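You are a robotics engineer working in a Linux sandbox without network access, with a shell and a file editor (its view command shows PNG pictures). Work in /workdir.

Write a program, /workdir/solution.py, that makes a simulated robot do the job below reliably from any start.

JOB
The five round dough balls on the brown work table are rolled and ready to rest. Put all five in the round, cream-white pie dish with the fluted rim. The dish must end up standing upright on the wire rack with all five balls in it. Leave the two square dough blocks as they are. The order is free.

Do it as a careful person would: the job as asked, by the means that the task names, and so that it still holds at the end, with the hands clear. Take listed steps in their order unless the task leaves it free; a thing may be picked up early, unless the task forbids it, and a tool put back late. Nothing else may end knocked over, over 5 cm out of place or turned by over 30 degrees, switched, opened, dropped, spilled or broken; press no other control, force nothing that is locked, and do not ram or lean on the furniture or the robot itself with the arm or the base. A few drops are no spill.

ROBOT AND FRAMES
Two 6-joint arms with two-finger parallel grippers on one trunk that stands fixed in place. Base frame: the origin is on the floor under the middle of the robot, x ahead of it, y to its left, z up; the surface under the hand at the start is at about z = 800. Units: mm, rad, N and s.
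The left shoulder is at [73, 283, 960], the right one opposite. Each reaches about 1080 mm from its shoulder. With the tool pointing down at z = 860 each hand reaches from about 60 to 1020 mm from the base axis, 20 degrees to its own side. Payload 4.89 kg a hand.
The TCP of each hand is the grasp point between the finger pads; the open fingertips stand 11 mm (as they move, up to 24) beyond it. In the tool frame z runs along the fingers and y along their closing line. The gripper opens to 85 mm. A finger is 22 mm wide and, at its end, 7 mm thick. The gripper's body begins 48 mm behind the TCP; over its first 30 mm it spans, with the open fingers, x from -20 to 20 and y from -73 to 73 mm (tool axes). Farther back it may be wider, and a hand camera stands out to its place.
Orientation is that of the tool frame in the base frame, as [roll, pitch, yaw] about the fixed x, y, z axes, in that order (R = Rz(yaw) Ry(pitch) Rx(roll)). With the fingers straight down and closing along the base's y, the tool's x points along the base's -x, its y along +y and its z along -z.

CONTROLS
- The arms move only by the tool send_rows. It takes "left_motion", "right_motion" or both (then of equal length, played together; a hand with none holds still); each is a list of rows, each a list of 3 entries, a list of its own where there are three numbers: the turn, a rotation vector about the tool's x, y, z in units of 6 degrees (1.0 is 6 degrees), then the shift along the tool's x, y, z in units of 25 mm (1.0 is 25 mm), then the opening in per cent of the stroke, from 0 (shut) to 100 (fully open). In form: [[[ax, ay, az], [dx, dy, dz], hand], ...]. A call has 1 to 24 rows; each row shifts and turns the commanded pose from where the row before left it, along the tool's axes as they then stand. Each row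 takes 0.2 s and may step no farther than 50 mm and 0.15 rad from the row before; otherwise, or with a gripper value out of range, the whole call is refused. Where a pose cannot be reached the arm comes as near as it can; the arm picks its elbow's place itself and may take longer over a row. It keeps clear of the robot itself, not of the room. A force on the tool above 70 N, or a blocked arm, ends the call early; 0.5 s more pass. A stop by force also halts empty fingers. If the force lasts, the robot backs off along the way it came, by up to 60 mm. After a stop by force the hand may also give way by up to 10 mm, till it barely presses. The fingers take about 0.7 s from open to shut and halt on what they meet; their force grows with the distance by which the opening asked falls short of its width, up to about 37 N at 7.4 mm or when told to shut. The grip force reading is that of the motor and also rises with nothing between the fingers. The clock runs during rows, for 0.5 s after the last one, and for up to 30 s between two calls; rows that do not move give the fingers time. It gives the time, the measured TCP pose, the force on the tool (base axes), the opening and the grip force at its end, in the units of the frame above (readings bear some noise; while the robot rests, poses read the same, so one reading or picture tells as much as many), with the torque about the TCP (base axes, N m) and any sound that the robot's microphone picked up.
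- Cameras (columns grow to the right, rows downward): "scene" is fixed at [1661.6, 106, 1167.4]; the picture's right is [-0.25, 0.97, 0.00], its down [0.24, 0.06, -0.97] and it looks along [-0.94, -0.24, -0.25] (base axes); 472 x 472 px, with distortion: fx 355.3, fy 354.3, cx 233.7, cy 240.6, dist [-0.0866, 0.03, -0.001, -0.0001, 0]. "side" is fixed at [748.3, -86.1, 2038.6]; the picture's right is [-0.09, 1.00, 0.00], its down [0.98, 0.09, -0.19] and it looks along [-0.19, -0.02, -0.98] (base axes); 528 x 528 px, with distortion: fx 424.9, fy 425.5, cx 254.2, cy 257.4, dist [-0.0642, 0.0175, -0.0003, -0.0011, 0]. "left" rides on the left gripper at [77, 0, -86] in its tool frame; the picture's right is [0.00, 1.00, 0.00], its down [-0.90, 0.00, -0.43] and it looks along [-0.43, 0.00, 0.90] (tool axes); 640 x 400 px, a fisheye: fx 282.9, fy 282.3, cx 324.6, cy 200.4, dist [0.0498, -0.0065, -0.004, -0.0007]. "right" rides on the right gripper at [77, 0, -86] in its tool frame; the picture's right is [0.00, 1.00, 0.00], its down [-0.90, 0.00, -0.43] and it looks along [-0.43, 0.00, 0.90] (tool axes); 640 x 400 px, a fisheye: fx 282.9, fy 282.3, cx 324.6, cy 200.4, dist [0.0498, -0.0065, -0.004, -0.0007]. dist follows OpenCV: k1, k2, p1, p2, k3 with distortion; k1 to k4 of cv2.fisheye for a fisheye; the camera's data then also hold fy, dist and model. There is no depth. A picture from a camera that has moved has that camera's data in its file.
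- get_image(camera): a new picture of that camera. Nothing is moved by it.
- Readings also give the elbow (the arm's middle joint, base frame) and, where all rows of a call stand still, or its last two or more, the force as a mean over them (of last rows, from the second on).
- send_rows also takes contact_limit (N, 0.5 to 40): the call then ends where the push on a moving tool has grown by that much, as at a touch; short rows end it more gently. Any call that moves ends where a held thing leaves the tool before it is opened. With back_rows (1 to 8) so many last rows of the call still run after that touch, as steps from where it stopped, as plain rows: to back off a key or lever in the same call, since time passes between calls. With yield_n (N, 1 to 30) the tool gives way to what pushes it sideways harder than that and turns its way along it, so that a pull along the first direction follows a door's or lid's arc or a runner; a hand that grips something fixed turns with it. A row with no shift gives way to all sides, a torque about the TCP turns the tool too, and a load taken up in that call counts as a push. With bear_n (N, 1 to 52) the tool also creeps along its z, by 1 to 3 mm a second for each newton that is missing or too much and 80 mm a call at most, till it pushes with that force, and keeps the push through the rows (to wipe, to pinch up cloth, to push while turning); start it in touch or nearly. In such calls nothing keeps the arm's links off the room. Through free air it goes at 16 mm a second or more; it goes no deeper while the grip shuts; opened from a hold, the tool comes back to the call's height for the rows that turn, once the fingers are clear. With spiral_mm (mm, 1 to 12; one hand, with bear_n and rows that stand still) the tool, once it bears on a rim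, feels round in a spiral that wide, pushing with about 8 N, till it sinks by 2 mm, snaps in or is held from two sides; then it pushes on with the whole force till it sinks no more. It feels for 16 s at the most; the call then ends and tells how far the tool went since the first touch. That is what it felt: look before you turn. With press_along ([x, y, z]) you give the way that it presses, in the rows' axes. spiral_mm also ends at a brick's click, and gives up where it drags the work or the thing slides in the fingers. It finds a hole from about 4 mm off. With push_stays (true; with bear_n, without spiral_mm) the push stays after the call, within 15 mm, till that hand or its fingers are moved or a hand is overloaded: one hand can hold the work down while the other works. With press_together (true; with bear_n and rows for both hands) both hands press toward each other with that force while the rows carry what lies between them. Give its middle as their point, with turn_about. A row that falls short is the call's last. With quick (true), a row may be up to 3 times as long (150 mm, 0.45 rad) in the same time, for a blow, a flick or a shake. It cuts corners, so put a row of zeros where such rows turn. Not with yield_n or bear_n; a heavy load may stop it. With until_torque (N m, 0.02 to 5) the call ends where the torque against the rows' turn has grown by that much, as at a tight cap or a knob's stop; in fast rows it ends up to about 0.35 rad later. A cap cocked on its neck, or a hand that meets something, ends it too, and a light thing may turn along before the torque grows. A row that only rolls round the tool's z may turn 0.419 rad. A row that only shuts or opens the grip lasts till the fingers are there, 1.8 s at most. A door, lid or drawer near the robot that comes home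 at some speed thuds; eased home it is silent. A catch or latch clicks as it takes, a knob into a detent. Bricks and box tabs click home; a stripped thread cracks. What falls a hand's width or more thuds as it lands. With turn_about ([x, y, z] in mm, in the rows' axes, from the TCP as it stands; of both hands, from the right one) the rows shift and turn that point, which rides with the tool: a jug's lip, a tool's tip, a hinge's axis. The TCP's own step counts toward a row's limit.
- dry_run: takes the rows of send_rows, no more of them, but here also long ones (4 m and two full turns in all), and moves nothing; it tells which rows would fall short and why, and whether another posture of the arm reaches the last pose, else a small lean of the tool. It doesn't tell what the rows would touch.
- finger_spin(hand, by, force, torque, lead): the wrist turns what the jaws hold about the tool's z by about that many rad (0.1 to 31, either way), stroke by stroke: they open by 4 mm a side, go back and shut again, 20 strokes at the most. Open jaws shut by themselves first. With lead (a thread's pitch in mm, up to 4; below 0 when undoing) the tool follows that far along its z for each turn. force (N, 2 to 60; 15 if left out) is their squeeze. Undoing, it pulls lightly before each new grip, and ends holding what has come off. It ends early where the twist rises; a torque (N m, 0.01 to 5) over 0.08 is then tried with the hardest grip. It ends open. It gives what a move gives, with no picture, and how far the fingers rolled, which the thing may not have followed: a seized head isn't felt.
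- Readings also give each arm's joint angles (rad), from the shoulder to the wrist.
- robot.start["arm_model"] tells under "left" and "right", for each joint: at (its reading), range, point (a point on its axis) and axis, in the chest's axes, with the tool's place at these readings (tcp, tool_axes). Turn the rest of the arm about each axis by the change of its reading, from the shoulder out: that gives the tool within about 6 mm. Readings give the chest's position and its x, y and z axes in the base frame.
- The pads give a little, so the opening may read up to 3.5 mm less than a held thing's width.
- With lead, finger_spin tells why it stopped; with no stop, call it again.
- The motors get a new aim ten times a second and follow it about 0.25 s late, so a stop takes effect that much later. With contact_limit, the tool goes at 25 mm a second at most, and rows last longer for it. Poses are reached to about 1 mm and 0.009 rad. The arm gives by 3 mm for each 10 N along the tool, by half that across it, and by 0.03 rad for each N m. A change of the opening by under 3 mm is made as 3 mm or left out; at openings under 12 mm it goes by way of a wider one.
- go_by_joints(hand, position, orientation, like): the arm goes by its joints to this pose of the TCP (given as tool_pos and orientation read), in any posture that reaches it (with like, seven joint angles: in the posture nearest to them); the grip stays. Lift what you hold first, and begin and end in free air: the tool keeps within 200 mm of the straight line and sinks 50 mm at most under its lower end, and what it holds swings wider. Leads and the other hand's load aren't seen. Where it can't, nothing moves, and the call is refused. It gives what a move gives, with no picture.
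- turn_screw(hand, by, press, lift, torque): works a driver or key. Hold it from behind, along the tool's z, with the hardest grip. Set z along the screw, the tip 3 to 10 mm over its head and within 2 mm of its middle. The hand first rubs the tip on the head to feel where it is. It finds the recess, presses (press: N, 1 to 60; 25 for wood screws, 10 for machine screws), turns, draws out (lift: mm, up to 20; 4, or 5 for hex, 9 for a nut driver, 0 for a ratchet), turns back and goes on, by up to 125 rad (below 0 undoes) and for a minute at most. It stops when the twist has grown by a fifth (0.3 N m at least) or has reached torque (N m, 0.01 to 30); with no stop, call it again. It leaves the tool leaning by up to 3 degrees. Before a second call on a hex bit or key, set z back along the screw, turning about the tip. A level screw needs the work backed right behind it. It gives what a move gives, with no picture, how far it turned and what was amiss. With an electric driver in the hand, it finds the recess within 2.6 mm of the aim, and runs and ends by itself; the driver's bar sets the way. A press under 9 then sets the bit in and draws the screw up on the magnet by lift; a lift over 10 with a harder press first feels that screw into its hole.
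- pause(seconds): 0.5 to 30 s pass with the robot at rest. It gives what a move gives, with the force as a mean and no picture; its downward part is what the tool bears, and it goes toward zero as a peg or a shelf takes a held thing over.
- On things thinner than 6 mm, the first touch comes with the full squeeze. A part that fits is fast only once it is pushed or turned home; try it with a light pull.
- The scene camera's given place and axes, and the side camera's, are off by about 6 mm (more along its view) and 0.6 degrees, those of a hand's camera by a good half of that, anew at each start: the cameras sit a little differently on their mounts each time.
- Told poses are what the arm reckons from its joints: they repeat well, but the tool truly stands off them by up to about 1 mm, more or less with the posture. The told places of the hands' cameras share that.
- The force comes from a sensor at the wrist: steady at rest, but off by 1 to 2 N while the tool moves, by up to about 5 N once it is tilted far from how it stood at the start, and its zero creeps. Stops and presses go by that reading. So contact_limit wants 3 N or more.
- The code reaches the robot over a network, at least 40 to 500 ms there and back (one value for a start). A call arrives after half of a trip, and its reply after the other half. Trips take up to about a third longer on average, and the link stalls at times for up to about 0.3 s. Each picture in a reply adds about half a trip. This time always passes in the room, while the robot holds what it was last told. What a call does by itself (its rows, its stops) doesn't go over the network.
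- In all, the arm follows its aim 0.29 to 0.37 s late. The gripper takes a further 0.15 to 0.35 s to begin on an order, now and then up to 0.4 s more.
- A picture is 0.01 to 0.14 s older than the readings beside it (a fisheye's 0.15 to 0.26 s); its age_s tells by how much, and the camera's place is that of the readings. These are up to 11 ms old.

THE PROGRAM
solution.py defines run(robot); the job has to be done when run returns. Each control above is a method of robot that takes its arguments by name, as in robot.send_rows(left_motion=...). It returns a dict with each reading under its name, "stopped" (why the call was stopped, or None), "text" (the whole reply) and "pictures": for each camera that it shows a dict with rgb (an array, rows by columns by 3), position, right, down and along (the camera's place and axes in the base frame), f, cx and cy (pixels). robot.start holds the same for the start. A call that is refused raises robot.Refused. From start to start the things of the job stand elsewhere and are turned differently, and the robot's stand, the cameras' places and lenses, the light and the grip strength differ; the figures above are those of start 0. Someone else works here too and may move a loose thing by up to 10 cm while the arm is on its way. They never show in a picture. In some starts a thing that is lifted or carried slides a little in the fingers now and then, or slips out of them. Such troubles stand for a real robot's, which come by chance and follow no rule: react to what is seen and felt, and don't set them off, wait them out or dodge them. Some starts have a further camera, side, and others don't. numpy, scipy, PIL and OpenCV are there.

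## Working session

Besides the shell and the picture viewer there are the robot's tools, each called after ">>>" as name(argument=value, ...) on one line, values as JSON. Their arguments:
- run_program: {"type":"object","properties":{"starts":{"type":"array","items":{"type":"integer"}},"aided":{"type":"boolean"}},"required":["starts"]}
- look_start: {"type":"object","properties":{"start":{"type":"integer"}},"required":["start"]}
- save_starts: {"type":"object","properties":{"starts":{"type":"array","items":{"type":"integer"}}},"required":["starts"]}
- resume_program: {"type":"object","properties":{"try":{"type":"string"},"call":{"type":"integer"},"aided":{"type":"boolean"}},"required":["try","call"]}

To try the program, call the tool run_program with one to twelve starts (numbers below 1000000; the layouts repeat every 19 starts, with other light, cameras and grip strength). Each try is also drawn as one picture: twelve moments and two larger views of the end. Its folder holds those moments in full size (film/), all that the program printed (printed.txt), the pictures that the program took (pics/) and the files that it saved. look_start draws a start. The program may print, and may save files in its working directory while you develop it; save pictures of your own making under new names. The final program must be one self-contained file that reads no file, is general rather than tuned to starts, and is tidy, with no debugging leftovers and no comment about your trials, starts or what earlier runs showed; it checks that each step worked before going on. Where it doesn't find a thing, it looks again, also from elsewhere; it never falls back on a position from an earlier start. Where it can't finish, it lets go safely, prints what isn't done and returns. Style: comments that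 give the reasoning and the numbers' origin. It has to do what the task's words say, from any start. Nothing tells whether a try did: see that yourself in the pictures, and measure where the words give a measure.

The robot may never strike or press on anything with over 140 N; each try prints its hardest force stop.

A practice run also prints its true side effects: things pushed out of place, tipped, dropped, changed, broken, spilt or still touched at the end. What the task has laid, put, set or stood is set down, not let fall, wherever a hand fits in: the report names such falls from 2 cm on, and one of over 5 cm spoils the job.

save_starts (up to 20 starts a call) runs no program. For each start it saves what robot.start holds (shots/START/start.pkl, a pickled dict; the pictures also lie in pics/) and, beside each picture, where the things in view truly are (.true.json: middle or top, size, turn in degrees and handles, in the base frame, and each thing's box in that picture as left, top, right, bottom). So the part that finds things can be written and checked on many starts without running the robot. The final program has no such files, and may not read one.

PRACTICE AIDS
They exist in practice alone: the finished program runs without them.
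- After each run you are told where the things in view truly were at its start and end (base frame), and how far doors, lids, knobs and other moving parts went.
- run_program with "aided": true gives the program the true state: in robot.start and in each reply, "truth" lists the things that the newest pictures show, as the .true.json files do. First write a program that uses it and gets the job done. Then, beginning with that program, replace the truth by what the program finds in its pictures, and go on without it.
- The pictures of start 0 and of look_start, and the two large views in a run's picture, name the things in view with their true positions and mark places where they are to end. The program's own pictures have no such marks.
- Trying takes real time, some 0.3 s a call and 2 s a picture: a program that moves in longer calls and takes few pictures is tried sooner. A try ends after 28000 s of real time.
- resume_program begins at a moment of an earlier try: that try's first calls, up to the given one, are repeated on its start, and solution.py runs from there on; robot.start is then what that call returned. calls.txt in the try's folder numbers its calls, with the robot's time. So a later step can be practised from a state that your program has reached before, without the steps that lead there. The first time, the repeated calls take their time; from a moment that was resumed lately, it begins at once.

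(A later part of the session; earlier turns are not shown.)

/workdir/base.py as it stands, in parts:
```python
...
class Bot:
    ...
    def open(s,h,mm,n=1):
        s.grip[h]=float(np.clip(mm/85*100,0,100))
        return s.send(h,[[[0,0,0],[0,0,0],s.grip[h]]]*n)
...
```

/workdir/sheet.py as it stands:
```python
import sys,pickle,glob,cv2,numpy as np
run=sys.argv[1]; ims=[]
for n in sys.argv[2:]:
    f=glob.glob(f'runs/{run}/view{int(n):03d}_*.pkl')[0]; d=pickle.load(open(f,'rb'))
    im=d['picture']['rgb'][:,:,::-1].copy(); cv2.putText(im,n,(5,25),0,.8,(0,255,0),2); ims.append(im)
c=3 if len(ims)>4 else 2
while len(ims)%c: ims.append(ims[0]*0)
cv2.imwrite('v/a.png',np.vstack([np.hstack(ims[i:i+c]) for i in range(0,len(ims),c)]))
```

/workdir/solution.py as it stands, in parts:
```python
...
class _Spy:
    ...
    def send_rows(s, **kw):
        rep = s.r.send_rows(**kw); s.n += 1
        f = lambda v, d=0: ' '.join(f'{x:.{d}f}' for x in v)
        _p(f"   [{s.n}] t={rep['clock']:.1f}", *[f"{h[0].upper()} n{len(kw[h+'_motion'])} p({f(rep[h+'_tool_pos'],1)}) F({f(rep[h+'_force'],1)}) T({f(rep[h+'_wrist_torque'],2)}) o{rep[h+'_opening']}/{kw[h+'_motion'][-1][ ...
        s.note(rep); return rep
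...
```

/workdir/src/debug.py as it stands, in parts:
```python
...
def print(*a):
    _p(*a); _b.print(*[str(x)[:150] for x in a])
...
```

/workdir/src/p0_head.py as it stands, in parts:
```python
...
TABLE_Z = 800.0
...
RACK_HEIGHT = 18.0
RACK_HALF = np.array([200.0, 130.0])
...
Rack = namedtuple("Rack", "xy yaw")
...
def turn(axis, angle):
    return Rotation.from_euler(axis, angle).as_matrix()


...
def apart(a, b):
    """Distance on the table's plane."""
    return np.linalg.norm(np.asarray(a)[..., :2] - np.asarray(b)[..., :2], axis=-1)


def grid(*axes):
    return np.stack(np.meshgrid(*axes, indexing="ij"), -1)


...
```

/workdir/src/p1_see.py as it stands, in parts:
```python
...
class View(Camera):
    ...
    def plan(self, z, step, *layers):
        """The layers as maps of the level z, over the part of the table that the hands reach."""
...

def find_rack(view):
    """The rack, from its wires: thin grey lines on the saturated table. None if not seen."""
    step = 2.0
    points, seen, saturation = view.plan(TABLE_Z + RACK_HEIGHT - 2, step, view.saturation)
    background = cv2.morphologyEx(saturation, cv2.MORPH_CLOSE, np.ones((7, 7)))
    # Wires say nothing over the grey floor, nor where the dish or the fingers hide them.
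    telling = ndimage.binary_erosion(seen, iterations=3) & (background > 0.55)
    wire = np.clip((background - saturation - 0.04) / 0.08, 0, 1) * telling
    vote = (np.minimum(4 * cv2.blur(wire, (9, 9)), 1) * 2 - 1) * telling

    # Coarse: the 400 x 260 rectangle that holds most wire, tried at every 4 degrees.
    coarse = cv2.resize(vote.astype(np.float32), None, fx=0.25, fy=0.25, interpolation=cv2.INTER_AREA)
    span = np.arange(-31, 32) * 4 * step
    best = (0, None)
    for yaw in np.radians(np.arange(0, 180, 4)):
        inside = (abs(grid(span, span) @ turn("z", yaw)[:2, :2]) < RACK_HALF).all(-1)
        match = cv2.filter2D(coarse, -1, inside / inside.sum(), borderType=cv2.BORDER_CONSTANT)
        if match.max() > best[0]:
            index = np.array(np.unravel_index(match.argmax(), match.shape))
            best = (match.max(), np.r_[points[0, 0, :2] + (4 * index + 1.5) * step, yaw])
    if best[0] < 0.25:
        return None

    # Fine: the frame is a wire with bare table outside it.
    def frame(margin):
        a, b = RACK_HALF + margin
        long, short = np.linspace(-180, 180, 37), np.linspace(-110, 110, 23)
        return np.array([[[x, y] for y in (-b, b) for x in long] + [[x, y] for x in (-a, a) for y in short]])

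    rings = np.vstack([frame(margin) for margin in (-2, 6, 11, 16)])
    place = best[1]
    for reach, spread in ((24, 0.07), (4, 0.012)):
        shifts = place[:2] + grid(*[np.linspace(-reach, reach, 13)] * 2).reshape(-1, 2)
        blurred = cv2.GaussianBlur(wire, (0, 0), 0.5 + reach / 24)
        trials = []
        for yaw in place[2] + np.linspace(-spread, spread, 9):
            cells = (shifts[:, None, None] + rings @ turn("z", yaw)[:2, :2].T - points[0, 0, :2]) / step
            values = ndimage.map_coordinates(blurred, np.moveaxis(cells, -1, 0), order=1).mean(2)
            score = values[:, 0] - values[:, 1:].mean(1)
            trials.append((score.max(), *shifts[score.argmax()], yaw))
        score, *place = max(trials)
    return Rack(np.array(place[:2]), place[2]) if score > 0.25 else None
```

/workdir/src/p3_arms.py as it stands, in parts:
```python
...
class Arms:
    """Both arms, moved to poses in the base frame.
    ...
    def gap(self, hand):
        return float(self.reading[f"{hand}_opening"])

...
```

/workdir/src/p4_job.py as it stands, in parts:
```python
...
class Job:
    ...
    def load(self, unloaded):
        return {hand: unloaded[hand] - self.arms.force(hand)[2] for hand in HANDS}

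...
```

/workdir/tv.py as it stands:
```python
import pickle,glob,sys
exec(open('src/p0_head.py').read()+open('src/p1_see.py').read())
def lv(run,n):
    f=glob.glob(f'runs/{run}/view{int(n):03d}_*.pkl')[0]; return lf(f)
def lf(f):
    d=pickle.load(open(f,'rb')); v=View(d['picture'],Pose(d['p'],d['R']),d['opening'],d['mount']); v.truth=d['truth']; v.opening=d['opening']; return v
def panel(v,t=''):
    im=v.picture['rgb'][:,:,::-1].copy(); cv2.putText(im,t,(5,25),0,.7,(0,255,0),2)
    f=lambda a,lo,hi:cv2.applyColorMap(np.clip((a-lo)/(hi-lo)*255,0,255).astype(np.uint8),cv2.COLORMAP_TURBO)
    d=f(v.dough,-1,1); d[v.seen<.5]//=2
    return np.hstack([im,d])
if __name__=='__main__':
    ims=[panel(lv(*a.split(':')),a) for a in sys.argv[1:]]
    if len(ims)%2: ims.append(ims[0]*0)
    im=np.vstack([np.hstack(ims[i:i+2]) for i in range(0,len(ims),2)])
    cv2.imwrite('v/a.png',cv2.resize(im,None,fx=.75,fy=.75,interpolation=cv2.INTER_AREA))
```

View /workdir/v/a.png

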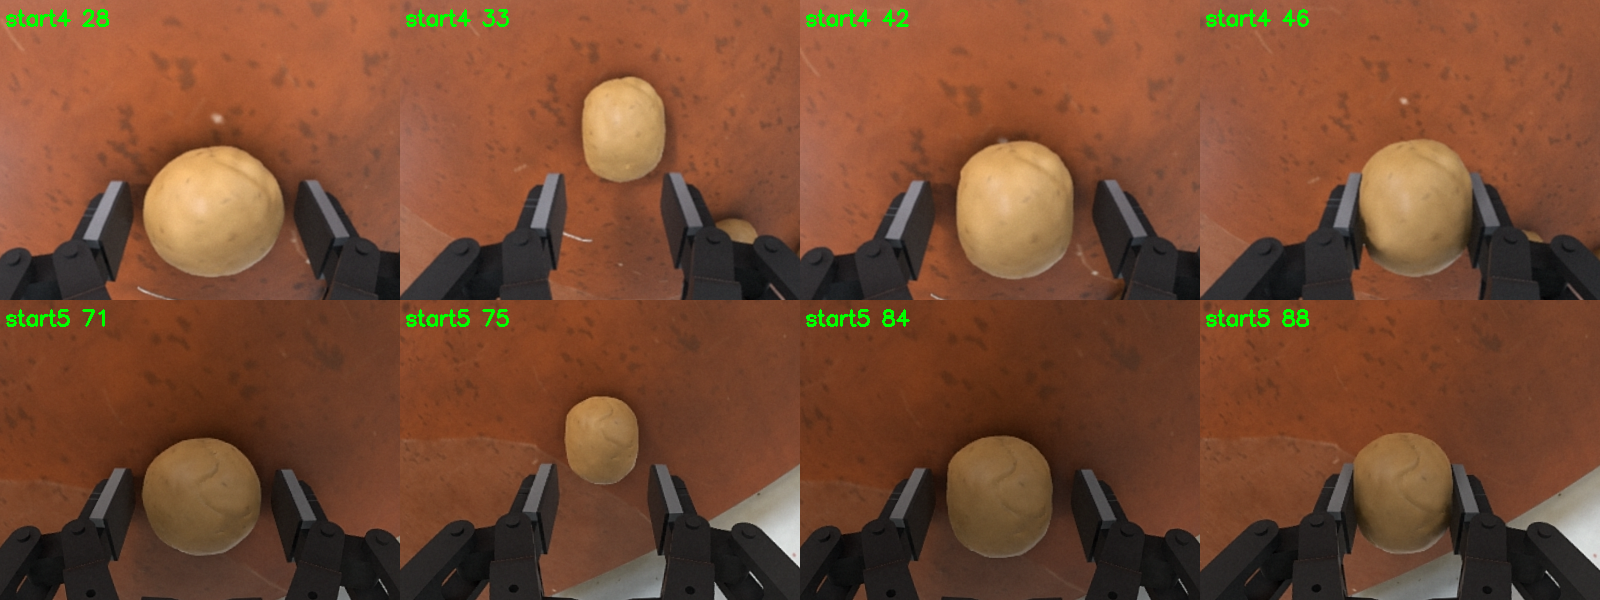

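```bash
cd /workdir && cat > gstat.py <<'E'
import re,glob,sys,numpy as np
# per pinch: width, openings, grip force, ball height after lift / after carry
for d in sorted(sum([glob.glob(f'runs/{a}_*') for a in sys.argv[1:]],[])):
    L=open(d+'/log.txt').read().split('\n')
    for i,l in enumerate(L):
        if 'plan_place' not in l: continue
        w=float(re.search(r'width\', ([\d.]+)',l).group(1))
        out=[];pics=0
        for m in L[i+1:i+22]:
            if 'see_dough' in m or 'Setback' in m: break
            r=re.search(r't=([\d.]+) R n(\d+) p\(\S+ \S+ (\S+)\) F\(\S+ \S+ (\S+)\).* o([\d.]+)/([\d.]+) g([\d.]+)',m)
            if r:
                t,n,z,fz,o,a,g=map(float,r.groups()); 
                if a<w: out.append(f'[z{z:.0f} o{o:.1f}/{a:.1f} g{g:.1f}{" STOP" if "STOP" in m else ""}]'); zz=z
            r=re.search(r'truth dough ball \[\S+ \S+ ([\d.]+)\]',m)
            if r and out and zz>860: out.append(f'sink{zz-5-float(r.group(1)):.0f}')
        print(d[5:].ljust(12),w,*out)
E
python3 gstat.py 010
```

```text
010_start1   55.7 [z825 o47.9/49.6 g0.8] [z825 o45.1/45.6 g0.6] [z882 o45.1/45.6 g1.1] sink2 [z883 o44.8/45.6 g0.6] sink4 [z833 o45.1/45.6 g0.8]
010_start1   57.7 [z826 o51.2/50.7 g0.4] [z826 o46.5/46.7 g0.4] [z883 o46.5/46.7 g0.5] sink3 [z884 o46.5/46.7 g0.0] sink4 [z832 o46.5/46.7 g0.7]
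010_start1   51.8 [z825 o47.6/47.5 g0.3] [z825 o43.7/43.5 g0.9] [z883 o43.7/43.5 g0.2] sink3 [z882 o43.7/43.5 g0.1] sink4 [z832 o43.7/43.5 g0.8]
010_start1   50.1 [z825 o46.5/46.5 g0.3] [z825 o42.3/42.5 g0.3] [z883 o42.3/42.5 g0.8] sink4 [z883 o42.3/42.5 g0.4] sink6 [z833 o42.3/42.5 g0.1]
010_start1   51.9 [z827 o47.6/47.6 g0.4] [z827 o43.7/43.6 g0.9] [z885 o43.7/43.6 g0.4] sink6 [z883 o43.7/43.6 g0.3] sink6 [z835 o43.7/43.6 g0.5]
010_start13  55.7 [z826 o50.4/49.6 g0.0] [z826 o44.8/45.6 g1.1] [z883 o44.4/45.6 g0.6] sink2 [z882 o44.4/45.6 g0.1] sink4 [z833 o44.8/45.6 g1.4]
010_start13  57.6 [z826 o51.7/50.7 g0.6] [z826 o46.1/46.7 g1.2] [z882 o45.6/46.7 g0.4] sink2 [z883 o45.6/46.7 g0.2] sink4 [z833 o46.1/46.7 g1.0]
010_start13  51.8 [z825 o47.6/47.5 g0.5] [z825 o42.8/43.5 g1.3] [z883 o42.8/43.5 g0.4] sink3 [z883 o42.4/43.5 g0.2] sink3 [z833 o42.8/43.5 g0.9]
010_start13  49.8 [z825 o46.3/46.4 g0.2] [z825 o41.6/42.4 g0.7] [z883 o41.6/42.4 g0.5] sink4 [z883 o41.6/42.4 g0.2] sink5 [z832 o41.6/42.4 g0.6]
010_start13  51.6 [z825 o47.6/47.4 g0.5] [z825 o42.8/43.4 g0.7] [z882 o42.8/43.4 g0.7] sink3 [z884 o42.4/43.4 g0.1] sink5 [z832 o42.8/43.4 g1.2]
010_start14  55.9 [z826 o50.3/49.8 g0.5] [z826 o44.8/45.8 g1.3] [z883 o44.4/45.8 g0.5] sink3 [z883 o44.4/45.8 g0.8] sink3 [z833 o44.4/45.8 g0.9]
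010_start14  57.8 [z826 o48.8/50.8 g0.9] [z826 o45.9/46.8 g1.4] [z883 o45.9/46.8 g0.2] sink2 [z883 o45.9/46.8 g0.5] sink4 [z832 o45.9/46.8 g0.8]
010_start14  50.0 [z825 o47.4/46.5 g0.2] [z825 o41.1/42.5 g0.9] [z883 o41.1/42.5 g0.1] sink4 [z882 o41.1/42.5 g0.6] sink5 [z832 o41.1/42.5 g1.1]
010_start14  51.7 [z825 o47.4/47.4 g0.3] [z825 o42.5/43.4 g0.7] [z882 o42.5/43.4 g1.2] sink3 [z882 o42.5/43.4 g0.5] sink4 [z833 o42.5/43.4 g0.4]
010_start14  51.7 [z825 o47.4/47.4 g0.5] [z826 o41.4/43.4 g1.3] [z882 o41.4/43.4 g0.5] sink4 [z884 o41.4/43.4 g0.6] sink5 [z833 o41.4/43.4 g0.7]
010_start15  58.1 [z825 o51.3/50.9 g0.5] [z825 o46.7/46.9 g1.1] [z883 o46.4/46.9 g0.4] sink2 [z883 o46.4/46.9 g0.6] sink4 [z832 o46.7/46.9 g0.8]
010_start15  56.2 [z826 o50.5/49.9 g0.7] [z826 o44.8/45.9 g1.1] [z883 o44.8/45.9 g0.2] sink3 [z884 o44.8/45.9 g0.3] sink3 [z833 o44.8/45.9 g1.1]
010_start15  51.7 [z825 o47.5/47.4 g0.3] [z825 o42.9/43.4 g0.4] [z883 o42.9/43.4 g0.5] sink3 [z883 o42.6/43.4 g0.2] sink4 [z832 o42.9/43.4 g0.5]
010_start15  49.6 [z825 o46.4/46.3 g0.2] [z825 o41.4/42.3 g0.7] [z883 o41.4/42.3 g0.2] sink4 [z882 o41.4/42.3 g0.3] sink5 [z832 o41.4/42.3 g0.7]
010_start15  51.6 [z825 o47.5/47.4 g0.4] [z825 o42.9/43.4 g0.8] [z882 o42.9/43.4 g0.7] sink3 [z883 o42.6/43.4 g0.2] sink5 [z833 o42.9/43.4 g0.7]
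010_start16  55.9 [z826 o48.4/49.7 g0.2] [z826 o44.8/45.7 g1.1] [z883 o44.4/45.7 g0.9] sink3 [z882 o44.4/45.7 g0.4] sink5 [z833 o44.8/45.7 g0.1]
010_start16  57.8 [z825 o48.8/50.8 g0.7] [z825 o46.4/46.8 g1.0] [z882 o46.0/46.8 g0.5] sink2 [z884 o46.0/46.8 g0.3] sink4 [z832 o46.4/46.8 g1.5]
010_start16  51.9 [z826 o47.6/47.6 g0.5] [z826 o42.0/43.6 g1.0] [z882 o41.6/43.6 g0.7] sink3 [z883 o41.6/43.6 g0.8] sink4 [z833 o42.0/43.6 g1.0]
010_start16  50.0 [z825 o46.8/46.5 g0.8] [z825 o40.4/42.5 g0.4] [z883 o40.0/42.5 g0.0] sink4 [z884 o40.0/42.5 g0.4] sink5 [z832 o40.4/42.5 g0.8]
010_start16  51.5 [z825 o47.6/47.3 g0.5] [z825 o42.0/43.3 g0.8] [z882 o41.6/43.3 g0.3] sink3 [z883 o41.6/43.3 g0.8] sink4 [z833 o41.6/43.3 g0.6]
010_start17  55.5 [z824 o49.2/49.5 g0.7] [z824 o45.6/45.5 g1.0] [z884 o45.6/45.5 g1.1] sink2 [z882 o45.6/45.5 g0.5] sink3 [z832 o45.6/45.5 g0.5]
010_start17  57.4 [z825 o50.4/50.6 g0.7] [z825 o46.8/46.6 g0.9] [z883 o46.8/46.6 g0.8] sink1 [z882 o46.8/46.6 g0.5] sink4 [z833 o46.8/46.6 g0.8]
010_start17  50.0 [z825 o46.5/46.5 g0.1] [z825 o42.9/42.5 g0.6] [z883 o42.3/42.5 g0.5] sink4 [z883 o42.3/42.5 g0.5] sink7 [z833 o42.9/42.5 g1.0]
010_start17  51.7 [z825 o47.7/47.4 g0.1] [z825 o42.9/43.4 g0.7] [z883 o42.9/43.4 g0.1] sink3 [z882 o42.3/43.4 g0.3] sink4 [z833 o42.9/43.4 g0.7]
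010_start17  51.2 [z827 o47.7/47.2 g0.6] [z827 o42.9/43.2 g0.8] [z884 o42.3/43.2 g0.2] sink5 [z885 o42.3/43.2 g0.9] sink7 [z834 o42.9/43.2 g0.9]
010_start18  55.5 [z826 o50.4/49.5 g0.7] [z826 o45.5/45.5 g1.2] [z883 o45.5/45.5 g0.5] sink2 [z883 o45.5/45.5 g0.4] sink5 [z833 o45.5/45.5 g0.9]
010_start18  57.5 [z826 o50.4/50.6 g0.5] [z826 o46.7/46.6 g0.7] [z883 o46.5/46.6 g0.0] sink3 [z883 o46.5/46.6 g0.1] sink5 [z833 o46.7/46.6 g0.8]
010_start18  51.6 [z825 o47.1/47.4 g0.3] [z826 o43.7/43.4 g0.8] [z883 o43.7/43.4 g0.8] sink4 [z884 o43.7/43.4 g0.3] sink5 [z832 o43.7/43.4 g1.1]
010_start18  49.8 [z826 o46.5/46.4 g0.2] [z826 o42.3/42.4 g1.0] [z883 o42.3/42.4 g0.4] sink5 [z882 o42.3/42.4 g0.6] sink6 [z833 o42.3/42.4 g0.2]
010_start18  51.6 [z825 o47.6/47.4 g0.2] [z825 o43.7/43.4 g0.5] [z883 o43.7/43.4 g0.5] sink4 [z883 o43.7/43.4 g0.1] sink5 [z833 o43.7/43.4 g0.6]
010_start2   56.0 [z826 o50.4/49.8 g0.3] [z825 o44.4/45.8 g0.9] [z883 o44.4/45.8 g0.7] sink2 [z883 o44.4/45.8 g0.6] sink3 [z833 o44.4/45.8 g0.8]
010_start2   58.2 [z825 o51.6/51.0 g0.4] [z825 o45.6/47.0 g1.1] [z883 o45.6/47.0 g0.6] sink2 [z883 o45.6/47.0 g0.3] sink3 [z833 o45.6/47.0 g1.2]
010_start2   52.1 [z826 o48.3/47.7 g0.2] [z826 o42.3/43.7 g1.0] [z883 o42.3/43.7 g0.9] sink4 [z882 o42.3/43.7 g0.8] sink4 [z832 o42.3/43.7 g0.8]
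010_start2   50.3 [z825 o46.5/46.7 g0.7] [z825 o41.7/42.7 g0.2] [z883 o41.7/42.7 g0.4] sink4 [z882 o41.7/42.7 g0.3] sink5 [z833 o41.7/42.7 g0.4]
010_start2   52.1 [z827 o48.3/47.7 g0.5] [z827 o42.3/43.7 g0.9] [z884 o42.3/43.7 g0.0] sink5 [z884 o42.3/43.7 g0.1] sink6 [z834 o42.3/43.7 g0.8]
010_start3   58.6 [z825 o51.3/51.2 g0.1] [z825 o45.5/47.2 g0.9] [z882 o45.5/47.2 g0.2] sink2 [z883 o45.5/47.2 g0.1] sink4 [z834 o45.5/47.2 g0.7]
010_start3   56.2 [z825 o50.4/49.9 g1.0] [z825 o44.9/45.9 g1.4] [z883 o44.4/45.9 g0.7] sink3 [z883 o44.4/45.9 g0.3] sink3 [z833 o44.9/45.9 g0.9]
010_start3   51.8 [z825 o47.1/47.5 g0.1] [z825 o41.6/43.5 g1.0] [z883 o41.6/43.5 g0.4] sink3 [z882 o41.6/43.5 g0.5] sink4 [z833 o41.6/43.5 g0.4]
010_start3   50.3 [z825 o46.5/46.7 g0.4] [z825 o41.6/42.7 g0.7] [z883 o41.6/42.7 g0.1] sink4 [z883 o41.6/42.7 g0.5] sink5 [z832 o41.6/42.7 g0.1]
010_start3   51.8 [z825 o47.6/47.5 g0.2] [z825 o41.6/43.5 g0.9] [z883 o41.6/43.5 g0.6] sink4 [z884 o41.6/43.5 g0.3] sink4 [z832 o41.6/43.5 g0.6]
010_start4   55.9 [z825 o48.0/49.8 g1.1] [z825 o45.5/45.8 g0.8] [z884 o45.2/45.8 g0.3] sink2 [z883 o45.2/45.8 g0.8] sink4 [z833 o45.2/45.8 g0.8]
010_start4   58.1 [z825 o51.5/50.9 g0.2] [z824 o46.8/46.9 g0.0 STOP] [z824 o44.0/43.9 g0.5] [z882 o44.0/43.9 g0.0] sink56
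010_start4   49.1 [z825 o46.0/46.0 g0.1] [z825 o42.5/42.0 g1.3] [z883 o42.0/42.0 g0.0] sink2 [z884 o42.0/42.0 g0.0] sink2 [z833 o42.5/42.0 g0.8]
010_start4   52.0 [z826 o47.5/47.6 g0.1] [z826 o42.0/43.6 g1.1] [z883 o41.5/43.6 g0.0] sink4 [z882 o41.5/43.6 g0.2] sink4 [z833 o42.0/43.6 g0.6]
010_start4   50.4 [z825 o46.8/46.7 g0.3] [z825 o40.5/42.7 g0.4] [z882 o40.5/42.7 g0.2] sink4 [z882 o40.5/42.7 g0.8] sink5 [z833 o40.5/42.7 g0.4]
010_start4   52.6 [z827 o48.5/47.9 g0.1] [z827 o42.0/43.9 g0.6] [z884 o41.5/43.9 g0.8] sink5 [z884 o41.5/43.9 g0.6] sink6 [z834 o42.0/43.9 g1.0]
010_start5   55.7 [z825 o50.4/49.6 g0.3] [z825 o43.6/45.6 g1.2] [z883 o43.6/45.6 g0.4] sink2 [z883 o43.6/45.6 g1.3] sink3 [z832 o43.6/45.6 g1.1]
010_start5   57.6 [z825 o48.8/50.7 g0.9] [z825 o46.0/46.7 g0.8] [z883 o46.0/46.7 g0.9] sink2 [z883 o46.0/46.7 g0.6] sink3 [z833 o46.0/46.7 g1.2]
010_start5   49.8 [z825 o47.2/46.4 g0.4] [z825 o40.4/42.4 g0.4] [z883 o40.4/42.4 g0.8] sink4 [z882 o40.0/42.4 g0.1] sink4 [z833 o40.4/42.4 g0.6]
010_start5   51.6 [z825 o47.2/47.4 g0.2] [z825 o41.5/43.4 g0.9] [z883 o41.5/43.4 g0.8] sink3 [z882 o41.5/43.4 g0.5] sink3 [z833 o41.5/43.4 g0.3]
010_start5   51.1 [z825 o47.2/47.1 g0.1] [z825 o43.2/43.1 g0.1] [z884 o43.2/43.1 g0.0]
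010_start5   46.1 [z825 o44.4/44.3 g0.1] [z825 o40.4/40.3 g0.8] [z883 o40.4/40.3 g0.2] sink4 [z883 o40.4/40.3 g0.3] sink4 [z832 o40.4/40.3 g1.0]
010_start6   58.0 [z826 o50.8/50.9 g0.2 STOP] [z826 o46.9/46.9 g0.0] [z883 o46.9/46.9 g0.4] sink3 [z883 o46.9/46.9 g0.2] sink5 [z833 o46.9/46.9 g1.0]
010_start6   56.1 [z825 o50.0/49.8 g0.2] [z825 o43.8/45.8 g1.3] [z882 o43.8/45.8 g0.5] sink2 [z883 o43.8/45.8 g1.0] sink2 [z832 o43.8/45.8 g1.5]
010_start6   52.2 [z825 o48.3/47.7 g0.6] [z825 o40.9/43.7 g0.6] [z883 o40.9/43.7 g0.6] sink3 [z882 o40.9/43.7 g1.1] sink3 [z833 o40.9/43.7 g0.6]
010_start6   50.1 [z826 o46.9/46.6 g0.7] [z826 o41.3/42.6 g1.1] [z883 o41.3/42.6 g0.3] sink4 [z883 o41.3/42.6 g0.7] sink5 [z832 o41.3/42.6 g0.2]
010_start6   51.9 [z826 o47.2/47.6 g0.2] [z826 o42.0/43.6 g0.9] [z883 o41.6/43.6 g0.4] sink3 [z883 o41.6/43.6 g0.2] sink5 [z833 o41.6/43.6 g0.6]
```

```bash
cd /workdir && cat exp2.py exp3.py; cat runs/008_start0/printed.txt | cut -c1-200 | head -70
```

```text
def run(robot):
    global WALL_LEAN, WALL_TOP
    arms=Arms(robot)
    def dish():
        r=robot.get_image(camera='scene'); t=[t for t in r['truth'] if t['name']=='pie dish' and 'centre' in t][0]
        return at(t['centre'],800)
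    first=True
    for lean,top,side,beta in ((30,123,85,10),(26,124,85,10),(22,124,85,10),(22,124,91,10),(26,126,91,10),(19,123,97,10),(24,125,97,25)):
        WALL_LEAN=np.radians(lean); WALL_TOP=top; d=dish()
        poses={h:on_wall(h,d,np.radians(side),np.radians(beta)) for h in HANDS}
        arms.opening.update(left=26,right=26)
        if first: arms.move(**{h:raised(backed(p,50),60) for h,p in poses.items()}); first=False
        arms.move(**{h:backed(p,50) for h,p in poses.items()})
        d=dish(); poses={h:on_wall(h,d,np.radians(side),np.radians(beta)) for h in HANDS}
        arms.move(**{h:backed(p,45) for h,p in poses.items()})
        arms.move(speed=60,**poses); r0=arms.reading
        arms.grip(left=0,right=0); r1=arms.reading
        out=[]
        for h in HANDS:
            R=poses[h].R
            out+=[h,'F',np.round((np.array(r1[h+'_force'])-r0[h+'_force'])@R,1),'T',np.round((np.array(r1[h+'_wrist_torque'])-r0[h+'_wrist_torque'])@R,2),r1[h+'_opening']]
        print(lean,top,side,beta,*out,r1['left_grasp_force'])
        arms.grip(left=26,right=26)
        arms.move(**{h:backed(p,50) for h,p in poses.items()})

def run(robot):
    job=Job(robot); arms=job.arms; table=job.table
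    job.travel(left=LEFT_REST); job.survey()
    def truth(p):
        r=robot.get_image(camera='right'); T=[t for t in r['truth'] if t['name']=='dough ball']
        t=min(T,key=lambda t:apart(t['centre'],p)); return t
    balls=sorted(table.balls,key=lambda b:b.centre[1])
    for ball,sq in zip(balls,(10,13,9,16,12)):
        lean,pose=plan_pick(table,ball); arms.opening['right']=76
        job.travel(right=backed(pose,80)); v=arms.look('right'); b=outline_ball(v,ball.centre); c=v.onto_level(b.centre,819)
        t=truth(c); C=np.array(t['corners']); y=pose.R[:,1]
        print('ball',t['centre'],'top',t['top_z'],'w',round(np.ptp(C@y),1),'seen',round(b.width,1),'squeeze',sq,'lean',round(lean,2))
        pose=around_ball(c,pose.R); arms.move(right=pose,speed=90); arms.grip(right=b.width-sq)
        print('  open',arms.gap('right'),arms.reading['right_grasp_force'],arms.force('right'),truth(c)['centre'])
        arms.move(right=raised(pose,25),speed=100); out=[truth(c)['centre'][2]-25]
        for k in range(3):
            arms.move(right=Pose(pose.p+[0,0,25]-60*(k%2==0)*heading(np.array(0.6)),pose.R),speed=40); out.append(truth(c)['centre'][2]-25)
        arms.move(right=raised(pose,25)); out.append(truth(c)['centre'][2]-25)
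        print('  z',out,arms.reading['right_grasp_force'],arms.reading['clock'])
        arms.move(right=raised(pose,t['centre'][2]-out[-1]),speed=60); arms.grip(right=b.width+6); arms.move(right=backed(pose,80))
        v=arms.look('right'); b2=outline_ball(v,c); t=truth(c); C=np.array(t['corners'])
        print('  after',t['centre'],'top',t['top_z'],'w',round(np.ptp(C@y),1),'seen',b2 and round(b2.width,1))
    job.survey()
ball [603.0, -45.0, 820.0] top 840.0 w 51.6 seen 56.4 squeeze 10 lean 0.0
  open 46.4 0.8 [ 0.  -0.5  0.3] [602.0, -44.0, 820.0]
  z [817.0, 815.0, 814.0, 812.0, 812.0] 0.2 26.6
  after [601.0, -46.0, 821.0] top 841.0 w 42.4 seen 53.8
ball [597.0, 33.0, 820.0] top 841.0 w 44.6 seen 57.1 squeeze 13 lean 0.0
  open 44.9 0.6 [0.4 0.  0.4] [596.0, 33.0, 821.0]
  z [819.0, 816.0, 815.0, 814.0, 814.0] 0.1 49.8
  after [597.0, 34.0, 821.0] top 843.0 w 41.6 seen 51.7
ball [616.0, 165.0, 818.0] top 837.0 w 39.9 seen 49.4 squeeze 9 lean 0.0
  open 40.7 0.5 [0.1 0.2 0.7] [616.0, 165.0, 818.0]
  z [816.0, 815.0, 814.0, 815.0, 815.0] 0.8 73.6
  after [615.0, 165.0, 818.0] top 838.0 w 35.7 seen None
ball [413.0, 254.0, 819.0] top 838.0 w 50.0 seen 51.0 squeeze 16 lean 0.0
  open 32.3 2.5 [0.2 0.2 0.6] [412.0, 254.0, 820.0]
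  z [818.0, 818.0, 817.0, 818.0, 818.0] 1.2 98.3
  after [413.0, 254.0, 820.0] top 840.0 w 33.5 seen None
ball [577.0, 279.0, 819.0] top 838.0 w 49.6 seen 51.2 squeeze 12 lean 0.0
  open 39.6 1.1 [0.3 0.2 0.7] [577.0, 279.0, 819.0]
  z [818.0, 817.0, 817.0, 817.0, 816.0] 0.5 122.8
  after [577.0, 278.0, 819.0] top 839.0 w 28.4 seen None
Traceback (most recent call last):
  File "solution.py", line 808, in run
    job.survey()
    ~~~~~~~~~~^^
  File "solution.py", line 655, in survey
    raise Setback(f"only {len(table.balls)} balls are to be seen" if table.dish is not None
<run_path>.Setback: only 4 balls are to be seen
```

```bash
cd /workdir && cat > exp4.py <<'E'

def run(robot):
    arms=Arms(robot)
    def go(seq,wiggle=0):
        t=arms.reading['clock']
        rows=[[[0,0,0],[wiggle*(-1)**i,0,0],o/.85] for i,o in enumerate(seq)]
        arms.reading=robot.send_rows(right_motion=rows)
        return f"{arms.gap('right')-seq[-1]:+.1f}({arms.reading['clock']-t:.1f})"
    for name,f in (('direct',lambda o:[go([o]*4)]),('two',lambda o:[go([o+4]*2),go([o]*4)]),('two8',lambda o:[go([o+8]*2),go([o]*4)]),
                   ('ramp1.5',lambda o:[go([o+9]*2),go([o+7.5,o+6,o+4.5,o+3,o+1.5,o,o,o,o,o],.004)]),
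                   ('wiggle',lambda o:[go([o]*6,.004)])):
        out=[]
        for o in (42,43,44,45,46,47):
            go([70]*3); out+=f(o)
        print(name,*out)
E
cat src/p0_head.py src/p1_see.py src/p2_plan.py src/p3_arms.py exp4.py > solution.py
```

```text
(no output)
```

>>> run_program(starts=[5,6], aided=true)

```text
start 5: the program ran to its end; ended at 150 s after 78 calls; force stops 0; side effects: none; picture: runs/011_start5/film.png
truly, at the start (base frame, mm): dough ball middle [603.0, -45.0, 820.0]; pie dish top [395.0, -60.0, 807.0], turned -171.0 degrees; dough ball middle [597.0, 33.0, 820.0]; dough ball middle [616.0, 165.0, 818.0]; dough ball middle [577.0, 279.0, 819.0]; dough ball middle [413.0, 254.0, 819.0]; pie dish middle [395.0, -60.0, 822.0], turned -171.0 degrees; rack top [879.0, -266.0, 818.0], turned -141.0 degrees; dough block middle [472.0, -269.0, 811.0]; clear bottle middle [710.0, 570.0, 1164.0], turned -90.0 degrees; dough block middle [418.0, -272.0, 811.0]; cooling rack middle [879.0, -266.0, 809.0], turned -141.0 degrees; lid middle [710.0, 570.0, 1263.0], turned -90.0 degrees; baking powder bottle middle [835.0, 575.0, 1169.0], turned 0.0 degrees; glossy yellow dough middle [559.0, 735.0, 1088.0]; steel dough pan middle [490.0, 735.0, 1085.0], turned -88.0 degrees
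truly, at the end (base frame, mm): dough ball middle [603.0, -45.0, 820.0]; pie dish top [395.0, -60.0, 807.0], turned -171.0 degrees; dough ball middle [597.0, 33.0, 820.0]; dough ball middle [616.0, 165.0, 818.0]; dough ball middle [577.0, 279.0, 819.0]; dough ball middle [413.0, 254.0, 819.0]; pie dish middle [395.0, -60.0, 822.0], turned -171.0 degrees; rack top [879.0, -266.0, 818.0], turned -141.0 degrees; dough block middle [472.0, -269.0, 811.0]; clear bottle middle [710.0, 570.0, 1164.0], turned -90.0 degrees; dough block middle [418.0, -272.0, 811.0]; cooling rack middle [879.0, -266.0, 809.0], turned -141.0 degrees; lid middle [710.0, 570.0, 1263.0], turned -90.0 degrees; baking powder bottle middle [835.0, 575.0, 1169.0], turned 0.0 degrees; glossy yellow dough middle [559.0, 735.0, 1088.0]; steel dough pan middle [490.0, 735.0, 1085.0], turned -88.0 degrees
direct +0.4(2.1) +0.2(2.1) +0.4(2.0) +0.1(2.1) +0.4(1.9) +0.2(2.1)
two +0.4(1.7) +0.4(1.9) +0.2(1.6) +0.2(1.7) +0.4(1.5) +0.4(1.8) +0.2(1.5) +0.1(1.9) +0.4(1.5) +0.4(2.0) +0.1(1.7) +0.2(1.9)
two8 +0.4(1.5) +0.4(1.7) +0.1(1.7) +0.2(1.9) +0.4(1.5) +0.4(1.9) +0.2(2.0) +0.1(1.7) +0.4(1.6) +0.4(2.0) +0.2(1.5) +0.2(1.9)
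ramp1.5 +0.1(1.5) +1.2(2.8) +0.4(1.5) +1.4(2.9) +0.2(1.5) -0.1(2.8) +0.0(1.5) +0.1(2.9) +0.2(1.7) +0.0(2.8) -0.1(1.5) -1.0(3.1)
wiggle +0.0(2.4) +0.2(2.3) -0.1(2.4) +0.1(2.3) +0.0(2.3) +0.2(2.3)

start 6: the program ran to its end; ended at 163 s after 78 calls; force stops 0; side effects: none; picture: runs/011_start6/film.png
truly, at the start (base frame, mm): dough ball middle [653.0, -95.0, 820.0]; pie dish top [449.0, -64.0, 807.0], turned -82.0 degrees; dough ball middle [647.0, -17.0, 820.0]; dough ball middle [666.0, 115.0, 818.0]; dough ball middle [627.0, 229.0, 819.0]; dough ball middle [463.0, 204.0, 819.0]; pie dish middle [449.0, -64.0, 822.0], turned -82.0 degrees; rack top [904.0, -389.0, 818.0], turned -8.0 degrees; dough block middle [522.0, -319.0, 811.0]; dough block middle [468.0, -322.0, 811.0]; clear bottle middle [760.0, 520.0, 1164.0], turned -90.0 degrees; cooling rack middle [904.0, -389.0, 809.0], turned -8.0 degrees; steel dough pan middle [540.0, 685.0, 1085.0], turned -88.0 degrees; glossy yellow dough middle [609.0, 685.0, 1088.0]; baking powder bottle middle [885.0, 525.0, 1169.0], turned 0.0 degrees
truly, at the end (base frame, mm): dough ball middle [653.0, -95.0, 820.0]; pie dish top [449.0, -64.0, 807.0], turned -82.0 degrees; dough ball middle [647.0, -17.0, 820.0]; dough ball middle [666.0, 115.0, 818.0]; dough ball middle [627.0, 229.0, 819.0]; dough ball middle [463.0, 204.0, 819.0]; pie dish middle [449.0, -64.0, 822.0], turned -82.0 degrees; rack top [904.0, -389.0, 818.0], turned -8.0 degrees; dough block middle [522.0, -319.0, 811.0]; dough block middle [468.0, -322.0, 811.0]; clear bottle middle [760.0, 520.0, 1164.0], turned -90.0 degrees; cooling rack middle [904.0, -389.0, 809.0], turned -8.0 degrees; steel dough pan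 middle [540.0, 685.0, 1085.0], turned -88.0 degrees; glossy yellow dough middle [609.0, 685.0, 1088.0]; baking powder bottle middle [885.0, 525.0, 1169.0], turned 0.0 degrees
direct +0.0(2.1) +0.0(2.3) +0.1(2.3) +0.1(2.2) -0.2(2.1) +0.2(2.1)
two -0.2(1.9) +0.0(1.9) +0.2(1.9) +0.0(1.9) -0.1(1.7) +0.1(1.7) +0.3(1.9) +0.1(1.7) +0.0(1.7) -0.2(1.7) +0.1(1.7) +0.2(1.7)
two8 +0.0(1.9) +0.0(2.1) -0.2(1.7) -0.3(2.1) +0.1(1.7) +0.1(1.9) -0.2(1.7) -0.2(2.1) -0.1(1.7) -0.2(2.1) -0.1(1.7) -0.1(2.3)
ramp1.5 -0.2(1.7) +1.8(2.9) -0.6(1.9) -0.3(3.1) -0.2(1.7) +1.5(3.1) -0.5(1.8) -0.2(3.0) +0.6(1.7) +0.5(2.9) +0.3(1.7) +0.6(3.3)
wiggle +0.3(2.7) +0.8(2.7) +0.4(2.7) +0.5(2.5) +0.5(2.5) +0.6(2.5)
```

```bash
cd /workdir && grep -A2 "pic right" runs/010_start4/log.txt | sed -n '/\[12[0-9]\]\|\[13[0-9]\]/,+2p' | cut -c1-200 | head -24; python3 sheet.py 010_start4 123 125 127 129 131 2>&1 | tail -1
```

```text
   [123] pic right
      see_dish [864.7, -364.8, 818.0]
      see_dough ([(864, -365, 0.7), (836, -423, 0.9), (893, -305, 0.6), (925, -393, 0.9), (808, -339, 0.7)], 'known', 5, 'blocks', [[526, -272], [566, -272], [284, -510], [241, -519]])
   [125] pic right
      find_rack None
   [126] t=229.8 R n4 p(739.7 -240.0 1220.0) F(-0.8 -0.3 0.2) T(0.07 -0.14 0.01) o84.8/85.0 g0.1 
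   [127] pic right
      find_rack None
   [128] t=232.5 R n8 p(559.7 -380.1 1258.7) F(-0.4 -0.3 0.1) T(0.07 -0.03 -0.01) o85.2/85.0 g0.2 
   [129] pic right
      find_rack None
   [130] t=236.0 R n13 p(700.5 -59.4 1199.8) F(0.1 -0.8 1.0) T(0.13 0.04 -0.02) o85.2/85.0 g0.1 
   [131] pic right
      find_rack None
Setback: the rack is not to be seen.
   [133] pic right
      see_dish [865.0, -365.4, 818.0]
      see_dough ([(864, -365, 0.6), (837, -423, 0.9), (893, -305, 0.6), (925, -394, 0.9), (808, -339, 0.6)], 'known', 5, 'blocks', [[526, -272], [566, -272], [284, -510], [241, -519]])
   [135] pic right
      find_rack None
   [136] t=243.8 R n4 p(739.7 -239.6 1220.1) F(-0.7 -0.6 0.7) T(0.11 -0.10 0.00) o85.2/85.0 g0.1 
   [137] pic right
      find_rack None
   [138] t=246.3 R n8 p(561.0 -381.2 1258.9) F(0.1 -0.8 0.7) T(0.12 0.02 -0.01) o85.2/85.0 g0.0 
```

View /workdir/v/a.png

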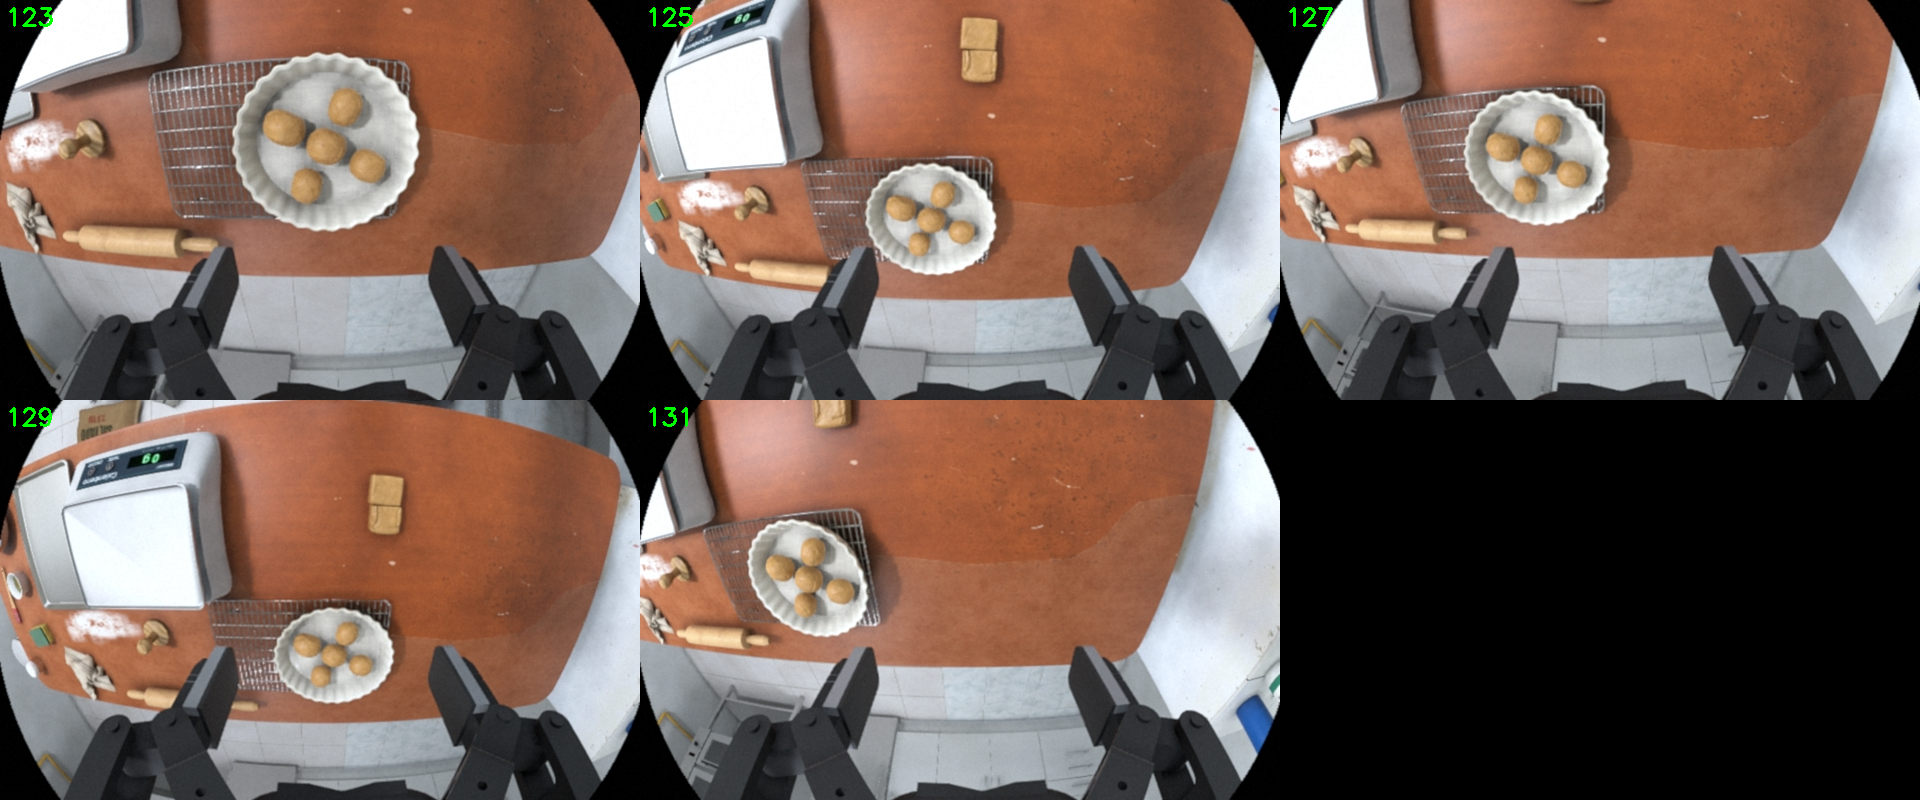

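```bash
cd /workdir && python3 - <<'E'
p='src/p1_see.py'; s=open(p).read()
old=s[s.index('def find_rack(view):'):]
new='''def find_rack(view):
    """The rack, from its wires: thin grey lines on the saturated table. None if not seen."""
    step = 2.0
    points, seen, saturation = view.plan(TABLE_Z + RACK_HEIGHT - 2, step, view.saturation)
    background = cv2.morphologyEx(saturation, cv2.MORPH_CLOSE, np.ones((7, 7)))
    # Wires say nothing over the grey floor, nor where the dish, its dough or the fingers hide them.
    bare = (ndimage.binary_erosion(seen, iterations=3) & (background > 0.55)).astype(np.uint8)
    telling = cv2.morphologyEx(bare, cv2.MORPH_OPEN, np.ones((5, 5))).astype(np.float32)
    wire = np.clip((background - saturation - 0.04) / 0.08, 0, 1) * telling
    vote = (np.minimum(4 * cv2.blur(wire, (9, 9)), 1) * 2 - 1) * telling

    # Coarse: the 400 x 260 rectangle that holds most wire, tried at every 4 degrees.
    coarse = cv2.resize(vote, None, fx=0.25, fy=0.25, interpolation=cv2.INTER_AREA)
    span = np.arange(-31, 32) * 4 * step
    trials = []
    for yaw in np.radians(np.arange(0, 180, 4)):
        inside = (abs(grid(span, span) @ turn("z", yaw)[:2, :2]) < RACK_HALF).all(-1)
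        match = cv2.filter2D(coarse, -1, inside / inside.sum(), borderType=cv2.BORDER_CONSTANT)
        index = np.array(np.unravel_index(match.argmax(), match.shape))
        trials.append((match.max(), *points[0, 0, :2] + (4 * index + 1.5) * step, yaw))
    filled, *place = max(trials)

    # Fine: the frame is a wire with bare table outside it.
    def frame(margin):
        a, b = RACK_HALF + margin
        long, short = np.linspace(-180, 180, 37), np.linspace(-110, 110, 23)
        return np.array([[[x, y] for y in (-b, b) for x in long] + [[x, y] for x in (-a, a) for y in short]])

    rings = np.vstack([frame(margin) for margin in (-2, 6, 11, 16)])
    for reach, spread in ((24, 0.07), (4, 0.012)):
        shifts = place[:2] + grid(*[np.linspace(-reach, reach, 13)] * 2).reshape(-1, 2)
        blurred = cv2.GaussianBlur(wire, (0, 0), 0.5 + reach / 24)
        trials = []
        for yaw in place[2] + np.linspace(-spread, spread, 9):
            cells = (shifts[:, None, None] + rings @ turn("z", yaw)[:2, :2].T - points[0, 0, :2]) / step
            values = ndimage.map_coordinates(blurred, np.moveaxis(cells, -1, 0), order=1).mean(2)
            score = values[:, 0] - values[:, 1:].mean(1)
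            trials.append((score.max(), *shifts[score.argmax()], yaw))
        framed, *place = max(trials)
    cells = (place[:2] + rings[0] @ turn("z", place[2])[:2, :2].T - points[0, 0, :2]) / step
    shown = ndimage.map_coordinates(telling, cells.T, order=1).mean()
    return Rack(np.array(place[:2]), place[2]), filled, framed, shown
'''
open('v/rack_try.py','w').write(new)
E
cat > track.py <<'E'
from tv import *
exec(open('v/rack_try.py').read())
from multiprocessing import Pool
import json
def one(f):
    v=lf(f)
    if v.tool.p[2]<1090: return None
    run=f.split('/')[1]; 
    T=[t for g in sorted(glob.glob(f'runs/{run}/view00[35]*.pkl')) for t in pickle.load(open(g,'rb'))['truth'] if t['name']=='cooling rack'][0]
    d=[t['centre'] for t in v.truth if t['name']=='pie dish' and 'centre' in t]
    r,a,b,c=find_rack(v)
    return f[5:-10],int(bool(d) and d[0][2]>830),*np.round(v.tool.p[:2],-1),apart(r.xy,T['centre']),abs(np.degrees(np.arcsin(np.sin(r.yaw-np.radians(T['yaw']))))),a,b,c
if __name__=='__main__':
    F=[f for f in sorted(glob.glob('runs/010*/view*.pkl')) if int(f.split('view')[1][:3])<10 or 90<int(f.split('view')[1][:3])<134]
    X=[x for x in Pool(2).map(one,F) if x]; pickle.dump(X,open('v/rack.pkl','wb'))
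    for x in sorted(X,key=lambda x:x[1:4]): print(x[0].ljust(22),x[1],'%4d %4d  err %5.1f %4.1f  filled %.2f framed %.2f shown %.2f  ratio %.2f'%(*x[2:],x[-2]/max(x[-1],.01)))
E
time python3 track.py
```

```text
multiprocessing.pool.RemoteTraceback: 
"""
Traceback (most recent call last):
  File "/workdir/track.py", line 9, in one
    T=[t for g in sorted(glob.glob(f'runs/{run}/view00[35]*.pkl')) for t in pickle.load(open(g,'rb'))['truth'] if t['name']=='cooling rack'][0]
      ~~~~~~~~~~~~~~~~~~~~~~~~~~~~~~~~~~~~~~~~~~~~~~~~~~~~~~~~~~~~~~~~~~~~~~~~~~~~~~~~~~~~~~~~~~~~~~~~~~~~~~~~~~~~~~~~~~~~~~~~~~~~~~~~~~~~~~^^^
IndexError: list index out of range
"""

The above exception was the direct cause of the following exception:

Traceback (most recent call last):
  File "/workdir/track.py", line 15, in <module>
    X=[x for x in Pool(2).map(one,F) if x]; pickle.dump(X,open('v/rack.pkl','wb'))
                  ~~~~~~~~~~~^^^^^^^
IndexError: list index out of range

real	0m13.390s
user	0m22.551s
sys	0m1.748s
```

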